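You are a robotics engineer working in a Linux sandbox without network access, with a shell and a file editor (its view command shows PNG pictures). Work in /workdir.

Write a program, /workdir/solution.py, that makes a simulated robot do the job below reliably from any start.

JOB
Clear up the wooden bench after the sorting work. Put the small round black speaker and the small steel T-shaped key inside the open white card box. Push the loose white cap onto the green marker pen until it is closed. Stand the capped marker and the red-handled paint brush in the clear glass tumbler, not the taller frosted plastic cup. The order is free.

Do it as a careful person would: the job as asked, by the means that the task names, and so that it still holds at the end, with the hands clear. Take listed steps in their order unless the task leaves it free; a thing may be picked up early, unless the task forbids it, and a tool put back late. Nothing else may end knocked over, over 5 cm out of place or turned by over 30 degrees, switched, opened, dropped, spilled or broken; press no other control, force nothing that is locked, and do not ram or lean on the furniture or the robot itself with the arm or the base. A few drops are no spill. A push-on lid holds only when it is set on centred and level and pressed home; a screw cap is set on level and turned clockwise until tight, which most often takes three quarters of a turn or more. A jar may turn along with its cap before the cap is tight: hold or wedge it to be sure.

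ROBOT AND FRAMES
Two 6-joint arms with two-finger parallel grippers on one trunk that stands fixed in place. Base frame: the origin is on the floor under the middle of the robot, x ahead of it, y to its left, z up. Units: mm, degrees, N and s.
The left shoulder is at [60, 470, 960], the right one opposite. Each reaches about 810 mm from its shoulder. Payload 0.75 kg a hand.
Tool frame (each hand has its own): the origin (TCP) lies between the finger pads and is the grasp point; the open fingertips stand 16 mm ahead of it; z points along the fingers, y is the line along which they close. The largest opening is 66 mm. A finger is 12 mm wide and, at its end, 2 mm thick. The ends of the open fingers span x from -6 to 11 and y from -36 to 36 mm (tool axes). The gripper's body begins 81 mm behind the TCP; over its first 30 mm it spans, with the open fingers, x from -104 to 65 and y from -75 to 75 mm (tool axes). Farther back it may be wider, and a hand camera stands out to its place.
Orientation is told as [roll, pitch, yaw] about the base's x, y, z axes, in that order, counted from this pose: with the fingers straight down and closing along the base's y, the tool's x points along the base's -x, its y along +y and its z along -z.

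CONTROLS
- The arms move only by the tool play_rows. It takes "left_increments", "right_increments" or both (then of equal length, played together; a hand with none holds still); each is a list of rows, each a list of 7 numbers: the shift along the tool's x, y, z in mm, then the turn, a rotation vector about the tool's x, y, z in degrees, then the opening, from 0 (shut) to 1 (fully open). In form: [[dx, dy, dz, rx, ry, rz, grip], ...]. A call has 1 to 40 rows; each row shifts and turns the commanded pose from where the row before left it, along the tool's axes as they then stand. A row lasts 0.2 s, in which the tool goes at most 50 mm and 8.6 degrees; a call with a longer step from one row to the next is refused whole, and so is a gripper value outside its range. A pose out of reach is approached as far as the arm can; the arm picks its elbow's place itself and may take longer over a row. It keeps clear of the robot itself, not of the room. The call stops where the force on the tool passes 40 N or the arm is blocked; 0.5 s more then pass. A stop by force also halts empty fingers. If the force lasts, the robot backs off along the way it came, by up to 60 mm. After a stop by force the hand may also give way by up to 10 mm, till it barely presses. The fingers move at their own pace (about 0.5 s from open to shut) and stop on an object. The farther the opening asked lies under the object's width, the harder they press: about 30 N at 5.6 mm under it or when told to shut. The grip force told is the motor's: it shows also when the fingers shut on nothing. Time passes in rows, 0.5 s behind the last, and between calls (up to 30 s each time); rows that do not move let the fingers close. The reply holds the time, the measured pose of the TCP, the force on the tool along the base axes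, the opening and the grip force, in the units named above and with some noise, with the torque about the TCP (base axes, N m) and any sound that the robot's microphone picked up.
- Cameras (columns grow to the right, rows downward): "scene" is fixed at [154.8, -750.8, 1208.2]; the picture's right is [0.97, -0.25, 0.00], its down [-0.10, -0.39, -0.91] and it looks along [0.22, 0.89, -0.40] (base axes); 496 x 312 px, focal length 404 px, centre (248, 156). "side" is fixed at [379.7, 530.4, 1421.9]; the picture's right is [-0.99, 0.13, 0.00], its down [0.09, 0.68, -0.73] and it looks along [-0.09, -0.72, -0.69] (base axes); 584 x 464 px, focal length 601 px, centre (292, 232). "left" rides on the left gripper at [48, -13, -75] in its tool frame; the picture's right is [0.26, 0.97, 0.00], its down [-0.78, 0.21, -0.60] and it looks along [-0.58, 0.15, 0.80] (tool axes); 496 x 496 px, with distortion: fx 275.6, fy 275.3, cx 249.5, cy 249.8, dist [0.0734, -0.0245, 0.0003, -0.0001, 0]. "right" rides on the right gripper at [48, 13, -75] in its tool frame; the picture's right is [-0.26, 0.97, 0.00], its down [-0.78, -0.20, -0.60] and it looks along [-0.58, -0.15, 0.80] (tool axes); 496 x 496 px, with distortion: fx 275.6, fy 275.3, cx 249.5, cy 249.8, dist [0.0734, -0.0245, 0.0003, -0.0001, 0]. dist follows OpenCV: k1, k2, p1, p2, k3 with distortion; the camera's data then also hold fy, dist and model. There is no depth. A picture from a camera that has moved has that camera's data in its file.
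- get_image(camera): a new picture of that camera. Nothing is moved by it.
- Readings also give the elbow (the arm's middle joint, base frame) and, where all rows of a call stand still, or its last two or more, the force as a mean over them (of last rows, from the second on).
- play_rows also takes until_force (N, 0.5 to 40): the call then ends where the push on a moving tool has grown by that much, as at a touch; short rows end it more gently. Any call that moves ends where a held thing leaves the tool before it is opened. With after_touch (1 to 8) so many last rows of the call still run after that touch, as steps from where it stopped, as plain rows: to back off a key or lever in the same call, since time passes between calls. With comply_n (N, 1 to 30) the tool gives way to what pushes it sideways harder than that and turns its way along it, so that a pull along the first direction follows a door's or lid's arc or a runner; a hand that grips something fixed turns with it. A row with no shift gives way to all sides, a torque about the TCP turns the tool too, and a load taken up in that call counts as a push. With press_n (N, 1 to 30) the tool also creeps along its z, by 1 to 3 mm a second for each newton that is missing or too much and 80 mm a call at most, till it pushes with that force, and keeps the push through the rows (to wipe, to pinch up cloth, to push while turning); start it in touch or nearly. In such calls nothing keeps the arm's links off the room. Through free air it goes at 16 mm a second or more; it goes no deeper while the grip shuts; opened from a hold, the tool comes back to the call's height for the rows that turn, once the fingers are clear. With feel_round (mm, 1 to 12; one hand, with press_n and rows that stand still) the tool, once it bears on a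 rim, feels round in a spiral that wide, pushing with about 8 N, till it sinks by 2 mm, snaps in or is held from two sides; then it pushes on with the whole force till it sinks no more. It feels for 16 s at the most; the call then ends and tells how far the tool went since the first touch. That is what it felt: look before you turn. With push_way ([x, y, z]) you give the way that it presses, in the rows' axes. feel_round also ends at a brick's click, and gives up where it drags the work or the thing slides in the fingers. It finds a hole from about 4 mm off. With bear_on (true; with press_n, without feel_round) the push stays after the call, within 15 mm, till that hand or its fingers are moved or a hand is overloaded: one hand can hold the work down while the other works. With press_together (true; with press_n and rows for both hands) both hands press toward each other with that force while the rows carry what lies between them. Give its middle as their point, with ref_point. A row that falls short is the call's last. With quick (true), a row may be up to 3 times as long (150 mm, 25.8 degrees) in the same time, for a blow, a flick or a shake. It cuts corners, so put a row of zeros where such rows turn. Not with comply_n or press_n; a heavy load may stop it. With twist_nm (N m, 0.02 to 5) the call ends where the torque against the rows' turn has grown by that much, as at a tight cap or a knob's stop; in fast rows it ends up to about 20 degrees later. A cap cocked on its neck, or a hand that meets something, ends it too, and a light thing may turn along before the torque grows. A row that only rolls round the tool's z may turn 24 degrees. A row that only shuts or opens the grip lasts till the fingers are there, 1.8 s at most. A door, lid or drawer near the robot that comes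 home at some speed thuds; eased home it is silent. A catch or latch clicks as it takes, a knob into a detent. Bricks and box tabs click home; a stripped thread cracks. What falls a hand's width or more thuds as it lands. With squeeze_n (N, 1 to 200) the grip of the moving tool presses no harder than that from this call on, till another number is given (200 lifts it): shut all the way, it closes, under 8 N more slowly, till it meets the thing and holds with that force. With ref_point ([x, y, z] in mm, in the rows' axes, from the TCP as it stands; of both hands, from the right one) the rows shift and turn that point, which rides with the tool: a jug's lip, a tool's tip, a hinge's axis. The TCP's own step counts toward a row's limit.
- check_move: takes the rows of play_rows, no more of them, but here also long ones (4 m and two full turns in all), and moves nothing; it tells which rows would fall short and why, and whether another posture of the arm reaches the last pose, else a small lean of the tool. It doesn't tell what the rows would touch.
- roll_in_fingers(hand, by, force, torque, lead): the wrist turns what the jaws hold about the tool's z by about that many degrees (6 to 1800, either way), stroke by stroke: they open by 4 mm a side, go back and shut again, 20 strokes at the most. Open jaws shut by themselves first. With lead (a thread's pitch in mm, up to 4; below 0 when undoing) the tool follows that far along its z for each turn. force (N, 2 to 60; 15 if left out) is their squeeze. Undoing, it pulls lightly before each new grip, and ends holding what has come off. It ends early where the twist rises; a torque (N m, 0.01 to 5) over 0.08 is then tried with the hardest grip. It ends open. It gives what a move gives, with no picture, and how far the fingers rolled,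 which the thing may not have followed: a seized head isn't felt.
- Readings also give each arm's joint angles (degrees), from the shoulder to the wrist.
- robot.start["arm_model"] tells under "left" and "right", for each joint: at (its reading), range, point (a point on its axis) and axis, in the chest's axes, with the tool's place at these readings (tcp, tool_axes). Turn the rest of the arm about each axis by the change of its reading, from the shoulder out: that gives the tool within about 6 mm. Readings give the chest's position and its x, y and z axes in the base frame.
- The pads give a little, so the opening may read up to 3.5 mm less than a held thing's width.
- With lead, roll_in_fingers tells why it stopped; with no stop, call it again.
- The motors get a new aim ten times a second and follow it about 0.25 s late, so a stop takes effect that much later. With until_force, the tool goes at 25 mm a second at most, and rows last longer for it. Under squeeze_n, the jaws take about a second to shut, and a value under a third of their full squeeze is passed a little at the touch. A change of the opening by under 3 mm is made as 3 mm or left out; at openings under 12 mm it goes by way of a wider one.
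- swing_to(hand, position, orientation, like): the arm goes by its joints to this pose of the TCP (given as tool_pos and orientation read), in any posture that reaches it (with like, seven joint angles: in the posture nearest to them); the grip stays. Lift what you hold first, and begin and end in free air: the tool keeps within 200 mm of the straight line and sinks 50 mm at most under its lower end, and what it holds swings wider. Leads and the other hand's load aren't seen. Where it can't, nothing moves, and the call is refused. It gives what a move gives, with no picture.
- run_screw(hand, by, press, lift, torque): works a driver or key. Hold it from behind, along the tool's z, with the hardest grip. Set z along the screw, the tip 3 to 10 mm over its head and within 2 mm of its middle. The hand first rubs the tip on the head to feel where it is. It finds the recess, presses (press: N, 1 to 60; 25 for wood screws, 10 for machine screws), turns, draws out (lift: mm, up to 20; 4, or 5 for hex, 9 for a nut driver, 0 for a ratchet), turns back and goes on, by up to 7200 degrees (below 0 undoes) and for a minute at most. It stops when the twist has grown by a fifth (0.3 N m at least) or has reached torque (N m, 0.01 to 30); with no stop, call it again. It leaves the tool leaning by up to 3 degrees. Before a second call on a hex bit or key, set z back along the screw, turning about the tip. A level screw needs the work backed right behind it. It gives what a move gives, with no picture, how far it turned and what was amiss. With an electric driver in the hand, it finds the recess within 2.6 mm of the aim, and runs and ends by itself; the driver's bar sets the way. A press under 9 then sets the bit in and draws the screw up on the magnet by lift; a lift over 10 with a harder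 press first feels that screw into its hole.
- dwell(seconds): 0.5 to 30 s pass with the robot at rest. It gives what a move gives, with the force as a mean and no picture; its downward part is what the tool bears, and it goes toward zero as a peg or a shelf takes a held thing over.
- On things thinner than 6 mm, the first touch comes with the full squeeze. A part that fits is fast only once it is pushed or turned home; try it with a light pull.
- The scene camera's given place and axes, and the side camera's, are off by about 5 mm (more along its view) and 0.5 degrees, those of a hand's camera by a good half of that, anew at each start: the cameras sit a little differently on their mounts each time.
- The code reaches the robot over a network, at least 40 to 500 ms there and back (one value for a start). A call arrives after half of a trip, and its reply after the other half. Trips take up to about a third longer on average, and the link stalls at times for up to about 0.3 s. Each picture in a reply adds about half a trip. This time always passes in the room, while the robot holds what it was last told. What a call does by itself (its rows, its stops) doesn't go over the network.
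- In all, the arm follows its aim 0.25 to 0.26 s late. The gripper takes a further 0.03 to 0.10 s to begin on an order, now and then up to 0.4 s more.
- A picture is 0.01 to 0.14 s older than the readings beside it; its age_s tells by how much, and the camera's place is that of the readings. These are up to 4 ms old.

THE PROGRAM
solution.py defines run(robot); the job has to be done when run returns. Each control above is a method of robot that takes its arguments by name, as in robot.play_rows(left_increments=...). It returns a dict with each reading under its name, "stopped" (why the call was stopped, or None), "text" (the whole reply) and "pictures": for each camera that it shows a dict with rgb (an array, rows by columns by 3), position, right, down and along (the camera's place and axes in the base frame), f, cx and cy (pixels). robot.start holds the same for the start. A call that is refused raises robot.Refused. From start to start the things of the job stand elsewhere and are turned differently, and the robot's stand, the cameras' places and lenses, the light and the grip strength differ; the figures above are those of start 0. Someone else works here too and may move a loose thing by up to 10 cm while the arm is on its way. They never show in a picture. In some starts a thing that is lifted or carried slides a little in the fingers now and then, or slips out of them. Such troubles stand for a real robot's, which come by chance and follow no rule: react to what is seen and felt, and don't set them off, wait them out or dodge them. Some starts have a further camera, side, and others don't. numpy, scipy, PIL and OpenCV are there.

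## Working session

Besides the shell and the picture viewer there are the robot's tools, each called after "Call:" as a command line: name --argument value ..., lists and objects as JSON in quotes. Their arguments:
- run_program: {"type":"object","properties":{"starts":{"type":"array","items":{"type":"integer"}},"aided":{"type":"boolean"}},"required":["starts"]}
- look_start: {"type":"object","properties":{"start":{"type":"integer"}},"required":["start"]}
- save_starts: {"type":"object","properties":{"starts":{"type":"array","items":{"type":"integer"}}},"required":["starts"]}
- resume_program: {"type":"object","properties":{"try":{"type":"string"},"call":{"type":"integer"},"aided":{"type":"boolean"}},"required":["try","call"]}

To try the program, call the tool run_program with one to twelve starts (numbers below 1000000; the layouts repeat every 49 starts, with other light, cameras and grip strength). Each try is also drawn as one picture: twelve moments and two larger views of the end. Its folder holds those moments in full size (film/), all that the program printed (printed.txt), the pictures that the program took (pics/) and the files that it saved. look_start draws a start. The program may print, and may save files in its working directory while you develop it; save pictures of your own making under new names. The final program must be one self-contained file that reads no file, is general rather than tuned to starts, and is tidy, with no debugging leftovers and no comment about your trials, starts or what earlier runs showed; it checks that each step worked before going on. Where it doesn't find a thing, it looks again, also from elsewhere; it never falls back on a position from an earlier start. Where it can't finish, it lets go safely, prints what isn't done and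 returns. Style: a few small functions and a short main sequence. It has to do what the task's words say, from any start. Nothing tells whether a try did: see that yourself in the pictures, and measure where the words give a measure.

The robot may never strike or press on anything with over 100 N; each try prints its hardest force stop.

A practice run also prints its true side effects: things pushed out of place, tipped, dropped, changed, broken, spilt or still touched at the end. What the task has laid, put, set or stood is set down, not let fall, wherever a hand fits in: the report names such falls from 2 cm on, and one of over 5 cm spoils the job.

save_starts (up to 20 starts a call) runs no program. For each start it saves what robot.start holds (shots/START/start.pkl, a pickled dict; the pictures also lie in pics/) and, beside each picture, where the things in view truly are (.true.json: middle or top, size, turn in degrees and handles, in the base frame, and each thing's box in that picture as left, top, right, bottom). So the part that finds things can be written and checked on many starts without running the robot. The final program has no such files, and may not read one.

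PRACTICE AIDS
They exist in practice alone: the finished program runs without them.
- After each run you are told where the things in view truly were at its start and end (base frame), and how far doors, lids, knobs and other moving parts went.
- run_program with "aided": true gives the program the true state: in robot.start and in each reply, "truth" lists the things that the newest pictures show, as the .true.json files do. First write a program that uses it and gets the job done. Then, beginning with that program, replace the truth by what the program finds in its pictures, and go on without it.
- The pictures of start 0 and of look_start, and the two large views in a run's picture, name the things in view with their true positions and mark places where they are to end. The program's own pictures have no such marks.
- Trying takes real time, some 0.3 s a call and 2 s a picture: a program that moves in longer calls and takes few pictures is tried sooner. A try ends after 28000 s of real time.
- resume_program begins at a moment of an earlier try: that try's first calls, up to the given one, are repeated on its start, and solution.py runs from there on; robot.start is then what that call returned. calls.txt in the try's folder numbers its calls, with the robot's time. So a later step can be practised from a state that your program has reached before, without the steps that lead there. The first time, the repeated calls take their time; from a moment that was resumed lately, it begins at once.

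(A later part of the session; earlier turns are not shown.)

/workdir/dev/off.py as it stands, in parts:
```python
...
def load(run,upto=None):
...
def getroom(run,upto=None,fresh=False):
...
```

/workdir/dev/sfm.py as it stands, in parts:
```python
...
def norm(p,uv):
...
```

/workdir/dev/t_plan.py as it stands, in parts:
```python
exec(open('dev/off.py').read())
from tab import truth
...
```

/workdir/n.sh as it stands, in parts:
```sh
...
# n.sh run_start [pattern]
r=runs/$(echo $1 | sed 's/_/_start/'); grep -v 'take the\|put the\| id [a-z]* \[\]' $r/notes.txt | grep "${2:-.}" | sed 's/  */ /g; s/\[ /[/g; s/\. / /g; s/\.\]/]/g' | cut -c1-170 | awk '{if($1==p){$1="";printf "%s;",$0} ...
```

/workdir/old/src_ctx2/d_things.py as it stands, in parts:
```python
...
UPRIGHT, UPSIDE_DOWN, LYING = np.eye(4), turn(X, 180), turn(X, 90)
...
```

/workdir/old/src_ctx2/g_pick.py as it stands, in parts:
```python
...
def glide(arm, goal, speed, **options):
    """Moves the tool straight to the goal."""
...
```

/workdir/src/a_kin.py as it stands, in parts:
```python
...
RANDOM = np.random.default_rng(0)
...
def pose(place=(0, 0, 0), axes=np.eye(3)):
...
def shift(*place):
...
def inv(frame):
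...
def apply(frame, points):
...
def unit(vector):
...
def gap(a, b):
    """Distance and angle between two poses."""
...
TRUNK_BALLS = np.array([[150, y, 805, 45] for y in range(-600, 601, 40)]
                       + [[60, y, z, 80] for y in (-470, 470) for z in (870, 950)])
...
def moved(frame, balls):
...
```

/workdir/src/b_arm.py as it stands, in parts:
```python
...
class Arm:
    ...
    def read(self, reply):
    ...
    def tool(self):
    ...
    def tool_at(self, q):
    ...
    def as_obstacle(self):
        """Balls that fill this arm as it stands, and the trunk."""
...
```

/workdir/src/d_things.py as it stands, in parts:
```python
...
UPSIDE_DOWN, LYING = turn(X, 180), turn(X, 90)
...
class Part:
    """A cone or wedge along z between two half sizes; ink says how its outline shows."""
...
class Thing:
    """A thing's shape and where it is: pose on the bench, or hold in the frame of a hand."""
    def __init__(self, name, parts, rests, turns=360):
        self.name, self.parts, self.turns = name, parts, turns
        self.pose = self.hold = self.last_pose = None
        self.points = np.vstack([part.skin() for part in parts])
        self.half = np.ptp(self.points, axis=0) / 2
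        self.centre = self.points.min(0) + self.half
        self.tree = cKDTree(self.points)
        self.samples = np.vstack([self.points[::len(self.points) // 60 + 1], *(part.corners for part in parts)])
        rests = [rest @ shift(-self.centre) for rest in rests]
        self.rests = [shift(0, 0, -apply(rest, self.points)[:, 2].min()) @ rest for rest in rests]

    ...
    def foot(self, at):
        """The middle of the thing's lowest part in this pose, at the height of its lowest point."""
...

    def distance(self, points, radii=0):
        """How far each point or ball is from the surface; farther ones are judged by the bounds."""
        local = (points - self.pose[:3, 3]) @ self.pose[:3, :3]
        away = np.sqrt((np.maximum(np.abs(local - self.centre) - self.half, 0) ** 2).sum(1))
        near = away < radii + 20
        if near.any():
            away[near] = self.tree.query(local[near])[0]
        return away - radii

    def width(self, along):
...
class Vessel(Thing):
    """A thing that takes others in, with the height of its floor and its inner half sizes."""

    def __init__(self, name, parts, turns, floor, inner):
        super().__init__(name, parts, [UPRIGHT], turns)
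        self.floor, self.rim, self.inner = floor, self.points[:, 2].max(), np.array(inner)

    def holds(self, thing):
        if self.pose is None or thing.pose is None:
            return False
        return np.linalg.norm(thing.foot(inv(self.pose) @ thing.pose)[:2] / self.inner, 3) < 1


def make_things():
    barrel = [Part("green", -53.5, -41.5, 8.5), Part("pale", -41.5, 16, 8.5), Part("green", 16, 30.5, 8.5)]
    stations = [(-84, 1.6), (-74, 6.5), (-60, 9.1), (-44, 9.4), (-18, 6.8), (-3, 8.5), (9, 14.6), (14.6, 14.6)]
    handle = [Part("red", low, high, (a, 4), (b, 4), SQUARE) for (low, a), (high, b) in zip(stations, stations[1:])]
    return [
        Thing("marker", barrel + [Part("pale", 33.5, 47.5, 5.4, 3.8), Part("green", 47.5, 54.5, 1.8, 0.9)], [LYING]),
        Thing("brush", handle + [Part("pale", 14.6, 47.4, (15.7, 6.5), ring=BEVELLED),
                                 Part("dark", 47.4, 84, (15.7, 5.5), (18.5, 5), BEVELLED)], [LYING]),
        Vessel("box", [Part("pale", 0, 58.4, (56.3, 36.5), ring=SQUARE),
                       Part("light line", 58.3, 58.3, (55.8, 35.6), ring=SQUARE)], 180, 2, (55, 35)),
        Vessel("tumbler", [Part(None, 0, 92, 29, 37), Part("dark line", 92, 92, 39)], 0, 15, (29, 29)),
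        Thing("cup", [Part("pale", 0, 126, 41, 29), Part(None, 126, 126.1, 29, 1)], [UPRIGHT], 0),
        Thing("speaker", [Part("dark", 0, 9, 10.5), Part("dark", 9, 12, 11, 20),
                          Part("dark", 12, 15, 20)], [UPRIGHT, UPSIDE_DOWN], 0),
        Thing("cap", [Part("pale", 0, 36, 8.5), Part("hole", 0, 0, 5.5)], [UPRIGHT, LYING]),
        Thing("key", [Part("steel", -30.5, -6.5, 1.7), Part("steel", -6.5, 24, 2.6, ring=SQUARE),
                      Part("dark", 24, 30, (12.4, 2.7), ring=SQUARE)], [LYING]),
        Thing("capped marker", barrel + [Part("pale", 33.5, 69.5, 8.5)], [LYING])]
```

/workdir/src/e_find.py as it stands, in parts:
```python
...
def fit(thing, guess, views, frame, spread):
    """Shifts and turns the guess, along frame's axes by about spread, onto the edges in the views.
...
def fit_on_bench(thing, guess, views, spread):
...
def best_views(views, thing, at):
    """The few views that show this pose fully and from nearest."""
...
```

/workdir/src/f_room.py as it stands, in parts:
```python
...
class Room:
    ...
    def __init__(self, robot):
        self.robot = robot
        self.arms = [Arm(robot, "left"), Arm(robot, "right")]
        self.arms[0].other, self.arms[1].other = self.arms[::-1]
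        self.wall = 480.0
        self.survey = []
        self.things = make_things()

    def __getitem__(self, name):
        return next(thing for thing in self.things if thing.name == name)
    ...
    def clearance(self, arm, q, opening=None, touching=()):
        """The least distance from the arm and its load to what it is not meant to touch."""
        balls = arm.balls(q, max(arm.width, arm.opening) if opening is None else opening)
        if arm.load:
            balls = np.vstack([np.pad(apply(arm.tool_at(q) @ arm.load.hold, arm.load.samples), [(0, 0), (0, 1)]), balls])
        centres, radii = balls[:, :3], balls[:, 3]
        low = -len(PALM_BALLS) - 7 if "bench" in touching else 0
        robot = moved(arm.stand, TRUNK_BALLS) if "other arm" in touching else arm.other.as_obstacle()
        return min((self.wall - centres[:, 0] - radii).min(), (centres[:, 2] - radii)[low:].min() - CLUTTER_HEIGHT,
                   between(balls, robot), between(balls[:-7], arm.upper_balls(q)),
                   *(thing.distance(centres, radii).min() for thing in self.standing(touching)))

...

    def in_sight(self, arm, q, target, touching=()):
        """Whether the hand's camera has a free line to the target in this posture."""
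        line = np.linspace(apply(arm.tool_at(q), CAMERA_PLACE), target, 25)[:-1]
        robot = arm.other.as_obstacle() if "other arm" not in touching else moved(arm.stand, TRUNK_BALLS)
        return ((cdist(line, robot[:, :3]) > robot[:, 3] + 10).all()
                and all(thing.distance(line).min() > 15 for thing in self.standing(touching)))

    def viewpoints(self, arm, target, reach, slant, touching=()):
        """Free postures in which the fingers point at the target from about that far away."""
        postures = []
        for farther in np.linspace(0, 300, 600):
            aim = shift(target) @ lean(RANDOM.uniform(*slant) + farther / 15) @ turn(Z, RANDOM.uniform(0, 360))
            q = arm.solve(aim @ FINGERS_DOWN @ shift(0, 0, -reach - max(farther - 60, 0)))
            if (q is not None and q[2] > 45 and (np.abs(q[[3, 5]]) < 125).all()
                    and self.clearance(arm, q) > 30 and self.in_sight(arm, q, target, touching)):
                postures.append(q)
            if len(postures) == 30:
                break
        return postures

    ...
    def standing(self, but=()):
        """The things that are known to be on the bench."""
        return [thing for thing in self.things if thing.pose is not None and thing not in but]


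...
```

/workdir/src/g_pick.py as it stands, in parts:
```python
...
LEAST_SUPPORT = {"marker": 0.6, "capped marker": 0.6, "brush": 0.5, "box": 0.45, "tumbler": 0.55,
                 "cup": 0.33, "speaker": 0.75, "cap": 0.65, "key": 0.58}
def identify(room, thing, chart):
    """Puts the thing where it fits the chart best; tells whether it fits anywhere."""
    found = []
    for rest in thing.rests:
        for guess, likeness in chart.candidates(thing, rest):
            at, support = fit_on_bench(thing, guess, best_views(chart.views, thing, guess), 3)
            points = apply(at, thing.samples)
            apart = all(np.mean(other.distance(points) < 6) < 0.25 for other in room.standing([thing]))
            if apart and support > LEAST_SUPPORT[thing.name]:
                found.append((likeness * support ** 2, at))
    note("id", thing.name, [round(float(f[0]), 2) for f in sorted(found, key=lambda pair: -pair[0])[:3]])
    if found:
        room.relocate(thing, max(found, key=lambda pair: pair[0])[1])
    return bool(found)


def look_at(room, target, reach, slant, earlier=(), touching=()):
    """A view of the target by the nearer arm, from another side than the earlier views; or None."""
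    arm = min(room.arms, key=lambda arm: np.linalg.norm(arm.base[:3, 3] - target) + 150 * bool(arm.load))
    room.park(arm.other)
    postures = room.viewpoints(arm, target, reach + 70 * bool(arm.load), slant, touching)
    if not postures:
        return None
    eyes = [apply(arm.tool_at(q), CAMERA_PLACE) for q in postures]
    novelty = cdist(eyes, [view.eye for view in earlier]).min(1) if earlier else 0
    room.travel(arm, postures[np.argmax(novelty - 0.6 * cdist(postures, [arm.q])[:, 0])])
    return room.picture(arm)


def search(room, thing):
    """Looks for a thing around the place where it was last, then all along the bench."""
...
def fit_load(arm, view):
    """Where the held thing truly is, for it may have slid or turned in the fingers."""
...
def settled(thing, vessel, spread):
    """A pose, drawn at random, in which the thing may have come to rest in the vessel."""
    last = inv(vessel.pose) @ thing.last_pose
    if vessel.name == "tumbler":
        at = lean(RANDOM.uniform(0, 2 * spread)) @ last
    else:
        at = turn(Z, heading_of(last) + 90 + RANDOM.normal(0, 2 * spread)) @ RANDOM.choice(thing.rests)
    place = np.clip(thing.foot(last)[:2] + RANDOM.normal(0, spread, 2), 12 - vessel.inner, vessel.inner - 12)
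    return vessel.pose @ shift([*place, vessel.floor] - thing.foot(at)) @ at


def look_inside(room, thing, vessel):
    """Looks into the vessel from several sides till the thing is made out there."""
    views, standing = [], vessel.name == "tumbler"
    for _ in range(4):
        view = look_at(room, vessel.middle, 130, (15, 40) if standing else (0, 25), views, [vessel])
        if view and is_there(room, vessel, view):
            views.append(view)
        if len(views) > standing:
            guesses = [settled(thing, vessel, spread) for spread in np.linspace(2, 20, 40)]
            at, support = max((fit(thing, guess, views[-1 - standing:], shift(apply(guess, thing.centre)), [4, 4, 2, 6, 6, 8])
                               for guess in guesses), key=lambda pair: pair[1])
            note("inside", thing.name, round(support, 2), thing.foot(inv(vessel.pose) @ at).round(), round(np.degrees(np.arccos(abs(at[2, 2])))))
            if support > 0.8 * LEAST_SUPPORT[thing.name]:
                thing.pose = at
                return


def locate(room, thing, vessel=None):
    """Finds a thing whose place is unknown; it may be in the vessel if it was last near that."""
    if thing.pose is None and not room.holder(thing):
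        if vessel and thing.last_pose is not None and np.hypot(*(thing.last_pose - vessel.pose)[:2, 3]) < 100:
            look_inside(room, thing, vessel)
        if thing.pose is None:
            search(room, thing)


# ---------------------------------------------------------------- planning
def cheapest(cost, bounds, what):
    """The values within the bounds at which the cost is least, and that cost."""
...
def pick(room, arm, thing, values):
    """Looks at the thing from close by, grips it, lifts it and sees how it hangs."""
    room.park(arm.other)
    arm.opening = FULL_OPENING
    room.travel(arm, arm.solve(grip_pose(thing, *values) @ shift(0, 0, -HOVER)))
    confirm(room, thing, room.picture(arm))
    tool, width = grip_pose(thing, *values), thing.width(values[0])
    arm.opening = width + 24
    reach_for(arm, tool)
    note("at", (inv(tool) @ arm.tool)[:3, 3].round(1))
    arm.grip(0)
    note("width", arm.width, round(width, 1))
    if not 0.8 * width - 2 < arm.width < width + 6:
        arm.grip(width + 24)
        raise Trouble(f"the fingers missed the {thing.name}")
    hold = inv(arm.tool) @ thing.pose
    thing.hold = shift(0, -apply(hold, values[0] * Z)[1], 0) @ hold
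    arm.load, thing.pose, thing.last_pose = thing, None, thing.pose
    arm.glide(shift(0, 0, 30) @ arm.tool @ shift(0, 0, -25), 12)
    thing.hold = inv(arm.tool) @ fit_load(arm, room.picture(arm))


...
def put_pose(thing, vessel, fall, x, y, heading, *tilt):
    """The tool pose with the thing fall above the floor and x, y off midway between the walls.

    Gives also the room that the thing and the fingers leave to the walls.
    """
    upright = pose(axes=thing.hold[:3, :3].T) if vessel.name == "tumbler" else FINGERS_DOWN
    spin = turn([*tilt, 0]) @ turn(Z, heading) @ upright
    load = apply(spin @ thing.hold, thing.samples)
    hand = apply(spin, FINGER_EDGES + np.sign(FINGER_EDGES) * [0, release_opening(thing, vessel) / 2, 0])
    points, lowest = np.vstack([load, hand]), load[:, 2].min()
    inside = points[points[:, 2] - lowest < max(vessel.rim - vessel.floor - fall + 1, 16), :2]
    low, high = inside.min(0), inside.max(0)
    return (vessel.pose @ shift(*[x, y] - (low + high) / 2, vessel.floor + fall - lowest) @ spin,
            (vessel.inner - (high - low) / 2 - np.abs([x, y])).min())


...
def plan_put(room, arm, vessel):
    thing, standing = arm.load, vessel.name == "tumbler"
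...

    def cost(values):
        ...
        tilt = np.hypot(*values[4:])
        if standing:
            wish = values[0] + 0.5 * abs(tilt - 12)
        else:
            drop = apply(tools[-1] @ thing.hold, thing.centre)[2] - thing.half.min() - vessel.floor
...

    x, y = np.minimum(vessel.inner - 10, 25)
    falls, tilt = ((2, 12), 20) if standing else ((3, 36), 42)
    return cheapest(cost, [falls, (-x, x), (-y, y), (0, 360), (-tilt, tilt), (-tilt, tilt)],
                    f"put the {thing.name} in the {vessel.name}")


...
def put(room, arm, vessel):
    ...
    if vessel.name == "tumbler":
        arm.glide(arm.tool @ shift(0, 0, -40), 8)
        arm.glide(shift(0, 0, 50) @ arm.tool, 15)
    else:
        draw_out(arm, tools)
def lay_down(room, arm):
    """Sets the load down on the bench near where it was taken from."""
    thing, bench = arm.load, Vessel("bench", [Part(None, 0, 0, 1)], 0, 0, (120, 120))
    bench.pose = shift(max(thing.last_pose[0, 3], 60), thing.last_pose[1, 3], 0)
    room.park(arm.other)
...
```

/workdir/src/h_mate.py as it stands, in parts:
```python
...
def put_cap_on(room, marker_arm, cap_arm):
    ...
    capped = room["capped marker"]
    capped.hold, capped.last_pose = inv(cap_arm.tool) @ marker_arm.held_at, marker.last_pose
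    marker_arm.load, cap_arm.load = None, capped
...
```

View /workdir/v/p.png

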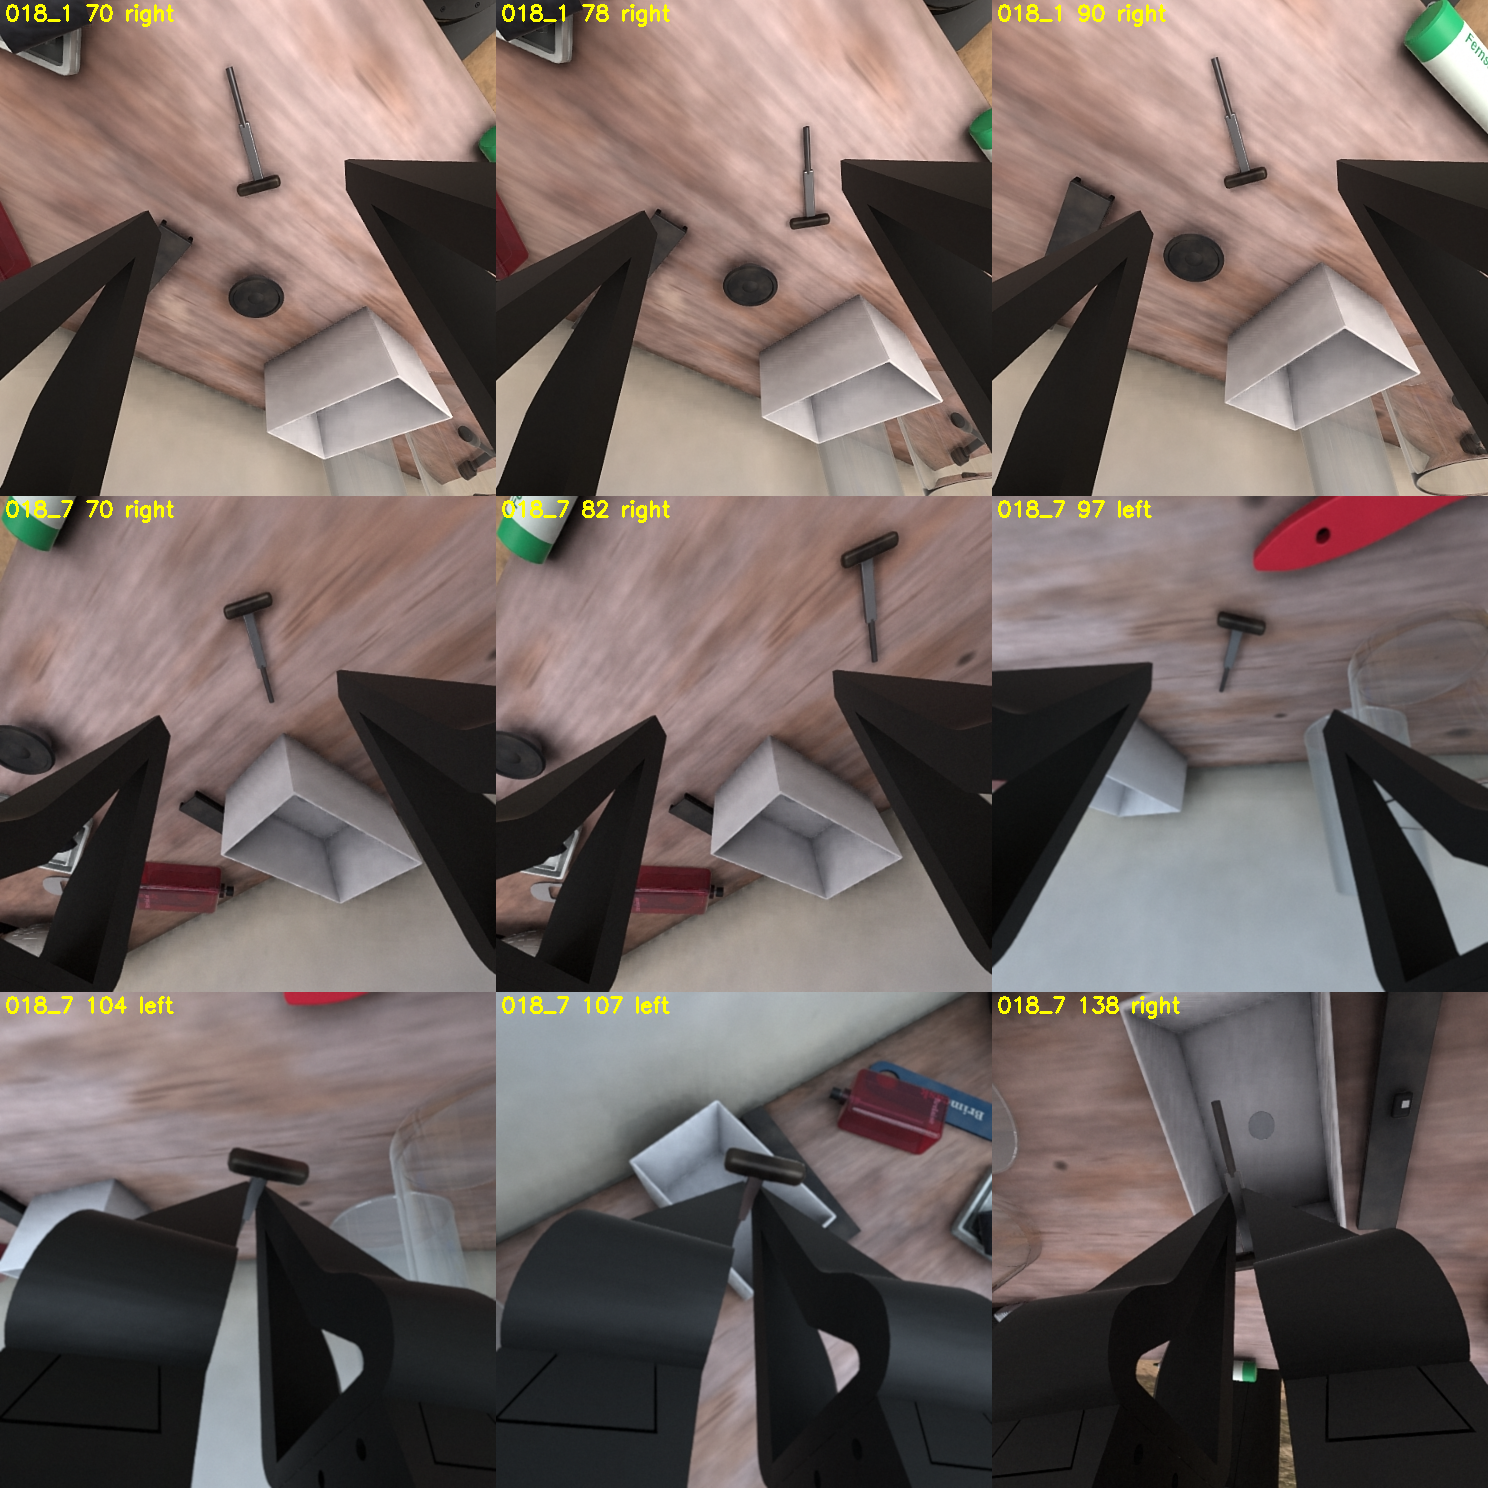

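```bash
cd /workdir; cat > sub.py <<'E'
def sub(f,*pairs):
    s=open(f).read()
    for a,b in pairs:
        assert a in s,(f,a);s=s.replace(a,b)
    open(f,'w').write(s)
E
python - <<'E'
from sub import sub
sub('src/d_things.py',('''self.pose = self.hold = self.last_pose = None''','''self.pose = self.hold = self.last_pose = self.taken_from = None'''),
('''        self.tree = cKDTree(self.points)
''','''        self.cells = np.rint(self.half / 2).astype(int) + 16
        empty = np.ones(2 * self.cells + 1, bool)
        empty[self.cell_of(self.points - self.centre)] = False
        self.distances = 2 * ndimage.distance_transform_edt(empty)
'''),('''    def distance(self, points, radii=0):
        """How far each point or ball is from the surface; farther ones are judged by the bounds."""
        local = (points - self.pose[:3, 3]) @ self.pose[:3, :3]
        away = np.sqrt((np.maximum(np.abs(local - self.centre) - self.half, 0) ** 2).sum(1))
        near = away < radii + 20
        if near.any():
            away[near] = self.tree.query(local[near])[0]
        return away - radii
''','''    def cell_of(self, offsets):
        return tuple((np.minimum(np.maximum(offsets / 2, -self.cells), self.cells) + self.cells + 0.5).astype(int).T)

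    def distance(self, points):
        """How far each point is from the surface, by a table of 2 mm cells around it."""
        offsets = (points - self.pose[:3, 3]) @ self.pose[:3, :3] - self.centre
        beyond = np.maximum(np.abs(offsets) - self.half, 0)
        return np.maximum(self.distances[self.cell_of(offsets)], np.sqrt(np.einsum("ij,ij->i", beyond, beyond)))
'''),('''    def holds(self, thing):''','''    def room_left(self, points):
        """The least distance of these points, in the vessel's frame, from its walls; below 0 outside."""
        if self.turns:
            return (self.inner - np.abs(points[:, :2])).min()
        return (np.interp(points[:, 2], [self.floor, self.rim], self.inner) - np.hypot(*points.T[:2])).min()

    def holds(self, thing):'''),('''        return np.linalg.norm(thing.foot(inv(self.pose) @ thing.pose)[:2] / self.inner, 3) < 1''','''        return self.room_left(thing.foot(inv(self.pose) @ thing.pose)[None]) > -2'''),
('''with the height of its floor and its inner half sizes."""''','''with the height of its floor.

    inner: a square one's half length and half width, a round one's radius at the floor and the rim.
    """'''),('0, 15, (29, 29))','0, 15, (27, 37))'))
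sub('src/f_room.py',('*(thing.distance(centres, radii).min() for','*((thing.distance(centres) - radii).min() for'),
('''        self.things = make_things()
''','''        self.things = make_things()
        self.lean_zone = Thing("lean zone", [Part(None, 0, 185, 29, 100), Part(None, 185, 185.1, 100, 1)], [UPRIGHT])
'''),('''        return [thing for thing in self.things if thing.pose is not None and thing not in but]''','''        return [thing for thing in (*self.things, self.lean_zone) if thing.pose is not None and thing not in but]'''),
('''            balls = np.vstack([np.pad(apply(arm.tool_at(q) @ arm.load.hold, arm.load.samples), [(0, 0), (0, 1)]), balls])''','''            balls = np.vstack([apply(arm.tool_at(q) @ arm.load.hold, arm.load.samples) @ np.eye(3, 4), balls])'''),
('''    def in_sight(self, arm, q, target, touching=()):''','''    def in_sight(self, arm, q, target):'''),
('''        robot = arm.other.as_obstacle() if "other arm" not in touching else moved(arm.stand, TRUNK_BALLS)
''','''        robot = arm.other.as_obstacle()
        apart = [thing for thing in self.standing() if np.hypot(*(thing.middle - target)[:2]) > 60]
'''),('thing.distance(line).min() > 15 for thing in self.standing(touching))','thing.distance(line).min() > 15 for thing in apart)'),
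('reach, slant, touching=()):','reach, slant):'),('self.in_sight(arm, q, target, touching)','self.in_sight(arm, q, target)'))
sub('src/g_pick.py',('earlier=(), touching=()):','earlier=()):'),('slant, touching)','slant)'),('(0, 25), views, [vessel])','(0, 25), views)'),
('''            if apart and support >''','''            if thing.taken_from is not None and gap(at, thing.taken_from)[0] > 15:
                support -= fit_on_bench(thing, at, best_views(room.survey, thing, at), 1)[1] / 2
            if apart and support >'''),
('''    """Puts the thing where it fits the chart best; tells whether it fits anywhere."""''','''    """Puts the thing where it fits the chart best; tells whether it fits anywhere.

    Once it has been picked up, what the survey showed elsewhere can only be a look-alike.
    """'''),
('''        if thing.pose is None:
            search(room, thing)
''','''        if thing.pose is None:
            search(room, thing)
        room.lean_zone.pose = None
'''),
('12 - vessel.inner, vessel.inner - 12)','12 - vessel.inner.max(), vessel.inner.max() - 12)'),
('''    place = np.clip(thing.foot(last)[:2] + RANDOM.normal(0, spread, 2), 12 - vessel.inner.max(), vessel.inner.max() - 12)
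    return vessel.pose @ shift([*place, vessel.floor] - thing.foot(at)) @ at
''','''    place = np.r_[thing.foot(last)[:2] + RANDOM.normal(0, spread, 2), vessel.floor]
    while vessel.room_left(place[None]) < 8:
        place[:2] *= 0.9
    return vessel.pose @ shift(place - thing.foot(at)) @ at
'''),
('''arm.load, thing.pose, thing.last_pose = thing, None, thing.pose''','''arm.load, thing.pose, thing.taken_from = thing, None, thing.pose'''),
('''shift(max(thing.last_pose[0, 3], 60), thing.last_pose[1, 3], 0)''','''shift(max(thing.taken_from[0, 3], 60), thing.taken_from[1, 3], 0)'''),
('0, 0, (120, 120))','180, 0, (120, 120))'),
('''    inside = points[points[:, 2] - lowest < max(vessel.rim - vessel.floor - fall + 1, 16), :2]
    low, high = inside.min(0), inside.max(0)
    return (vessel.pose @ shift(*[x, y] - (low + high) / 2, vessel.floor + fall - lowest) @ spin,
            (vessel.inner - (high - low) / 2 - np.abs([x, y])).min())
''','''    inside = points[points[:, 2] - lowest < max(vessel.rim - vessel.floor - fall + 1, 16)]
    place = np.r_[[x, y] - (inside.min(0) + inside.max(0))[:2] / 2, vessel.floor + fall - lowest]
    return vessel.pose @ shift(place) @ spin, vessel.room_left(inside + place)
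'''),
('''            wish = values[0] + 0.5 * abs(tilt - 12)
''','''            wish = values[0] + 0.7 * (abs(tilt - 9) + 18 - values[1:3] @ unit(values[:3:-1] * [1, -1]))
'''),('''    x, y = np.minimum(vessel.inner - 10, 25)
    falls, tilt = ((2, 12), 20) if standing else ((3, 36), 42)
    return cheapest(cost, [falls, (-x, x), (-y, y), (0, 360), (-tilt, tilt), (-tilt, tilt)],
''','''    falls, tilt = ((2, 12), 20) if standing else ((3, 36), 42)
    return cheapest(cost, [falls, (-20, 20), (-20, 20), (0, 360), (-tilt, tilt), (-tilt, tilt)],
'''),
('''        arm.glide(arm.tool @ shift(0, 0, -40), 8)
        arm.glide(shift(0, 0, 50) @ arm.tool, 15)
''','''        room.lean_zone.pose = vessel.pose
        arm.glide(arm.tool @ shift(0, 0, -40), 8)
        arm.glide(shift(0, 0, 235 - arm.tool[2, 3]) @ arm.tool, 15)
'''),('if support > 0.8 * LEAST_SUPPORT[thing.name]:','if support > 0.7 * LEAST_SUPPORT[thing.name]:'))
sub('src/h_mate.py',('''capped.hold, capped.last_pose = inv(cap_arm.tool) @ marker_arm.held_at, marker.last_pose''','''capped.hold, capped.taken_from = inv(cap_arm.tool) @ marker_arm.held_at, marker.taken_from'''))
E
cat > dev/t_joint.py <<'E'
exec(open('dev/off.py').read())
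def note(*w): pass
for a in sys.argv[1:]:
    run='runs/'+a.replace('_','_start');N=[l.split() for l in open(run+'/notes.txt')]
    calls=sorted({int(l[0]) for l in N if l[1]=='across'});room=getroom(run,calls[-1]+1);V={v.call:v for v in room.survey};cap=room['cap']
    for c in calls:
        across,own=V[c-1],V[c];arm=own.arm;arm.read_q=own.read_q;arm.load=cap;cap.hold=shift(1,0,25)@UPSIDE_DOWN;o='%s %d'%(a,c)
        for k in range(3):
            at=fit_load(arm,own);h=inv(arm.tool)@at;o+=' | own %.1f %.1f'%tuple(np.degrees(h[:2,2]))
            seen,s=max((fit(cap,at,[across],pose(at[:3,3],arm.tool[:3,:3]),[2,2,2,0,4,0]) for _ in range(2)),key=lambda p:p[1]);o+=' across %.1f (%.2f)'%(np.degrees((inv(arm.tool)@seen)[0,2]),s)
        print(o)
E
export OMP_NUM_THREADS=1; (python dev/t_joint.py 018_7 018_1 018_2 018_11 017_2 017_12 > /tmp/p1 2>&1 & python dev/t_plan.py 2 7 12 18 > /tmp/p2 2>&1; wait); cat /tmp/p1 /tmp/p2
```

```text
018_7 193 | own 1.7 -0.3 across 0.4 (0.95) | own 1.9 -0.5 across 0.4 (0.95) | own 1.5 -0.7 across 0.0 (0.95)
018_7 196 | own -12.0 1.7 across -0.5 (0.79) | own -6.3 0.4 across -0.2 (0.84) | own -7.5 0.9 across 0.1 (0.86)
018_7 225 | own -4.0 -0.6 across -7.9 (0.78) | own -4.0 -0.4 across -7.8 (0.82) | own -4.4 -0.3 across -7.9 (0.78)
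018_7 228 | own -3.6 -0.5 across -7.9 (0.85) | own -3.6 -0.4 across -7.1 (0.84) | own -3.8 -0.5 across -7.7 (0.85)
018_1 158 | own 0.6 -0.0 across 7.9 (0.84) | own 1.5 -0.6 across 10.5 (0.78) | own 1.9 -0.6 across 10.2 (0.78)
018_1 161 | own 0.5 -0.5 across 9.2 (0.76) | own -1.1 0.2 across 9.2 (0.76) | own 1.0 -1.0 across 9.2 (0.79)
018_2 138 | own 1.5 -0.5 across -2.7 (0.77) | own 1.2 -0.2 across -1.7 (0.80) | own 0.1 -0.3 across -2.2 (0.73)
018_2 141 | own -1.4 -0.1 across 1.6 (0.86) | own 0.5 -0.0 across 0.9 (0.87) | own -0.1 -0.4 across 1.5 (0.84)
018_11 133 | own 1.2 -0.8 across 1.2 (0.00) | own -5.3 0.7 across -5.3 (0.00) | own -6.9 -0.3 across -6.9 (0.00)
018_11 136 | own 0.4 -0.9 across 2.4 (1.00) | own 1.8 -0.6 across 3.9 (1.00) | own 0.5 -0.8 across 3.2 (1.00)
017_2 130 | own -4.3 -0.8 across -1.6 (0.79) | own -4.4 -0.6 across -0.7 (0.76) | own -1.2 -1.3 across -0.4 (0.76)
017_2 133 | own 2.8 -1.5 across -0.2 (0.75) | own 2.2 -1.6 across -0.5 (0.75) | own 2.3 -1.0 across -0.5 (0.75)
017_12 128 | own 3.3 -0.5 across -0.7 (0.83) | own 2.1 -0.4 across -1.0 (0.87) | own 1.7 -0.5 across -0.8 (0.83)
017_12 131 | own 2.9 -1.3 across 0.3 (0.90) | own 1.9 -1.0 across 0.1 (0.90) | own 1.9 -0.6 across 0.0 (0.86)
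2 | k r  c27 d23 m8 | s r  c67 d38 m6 | c l  c4 d2 m7 | b l 27/1/-19 c5 d2 m7 60
7 | k r  c11 d12 m7 | s r  c11 d13 m7 | c l  c4 d2 m7 | b l 30/1/-20 c11 d2 m7 43
12 | k r  c9 d11 m6 | s r  c25 d16 m5 | c l  c7 d2 m7 | b l 27/1/-19 c7 d2 m6 45
18 | k r  c6 d9 m6 | s r  c7 d9 m8 | capped marker FAIL no way to take the marker | b r 27/1/12 c19 d5 m7 41
```

```bash
cd /workdir && ls && ls src && wc -l src/*.py && cat mk.sh && cat n.sh && ls runs | tail -20
```

```text
dev
grid.py
mk.sh
mont.py
n.sh
old
pics
runs
shots
solution.py
src
start0
sub.py
tab.py
v
a_kin.py
b_arm.py
c_view.py
d_things.py
e_find.py
f_room.py
g_pick.py
h_mate.py
z_main.py
  135 src/a_kin.py
  164 src/b_arm.py
  182 src/c_view.py
  106 src/d_things.py
  185 src/e_find.py
  180 src/f_room.py
  340 src/g_pick.py
  128 src/h_mate.py
   95 src/z_main.py
 1515 total
#!/bin/sh
cat src/*.py "$@" dev/logger.py > solution.py
#!/bin/sh
# n.sh run_start [pattern]
r=runs/$(echo $1 | sed 's/_/_start/'); grep -v 'take the\|put the\| id [a-z]* \[\]' $r/notes.txt | grep "${2:-.}" | sed 's/  */ /g; s/\[ /[/g; s/\. / /g; s/\.\]/]/g' | cut -c1-170 | awk '{if($1==p){$1="";printf "%s;",$0}else{printf " |%s;",$0;p=$1}}'; echo
014_start2
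015_start0
015_start2
015_start4
016_start10
016_start2
016_start5
016_start6
016_start8
016_start9
017_start1
017_start11
017_start12
017_start2
017_start3
017_start7
018_start1
018_start11
018_start2
018_start7
```

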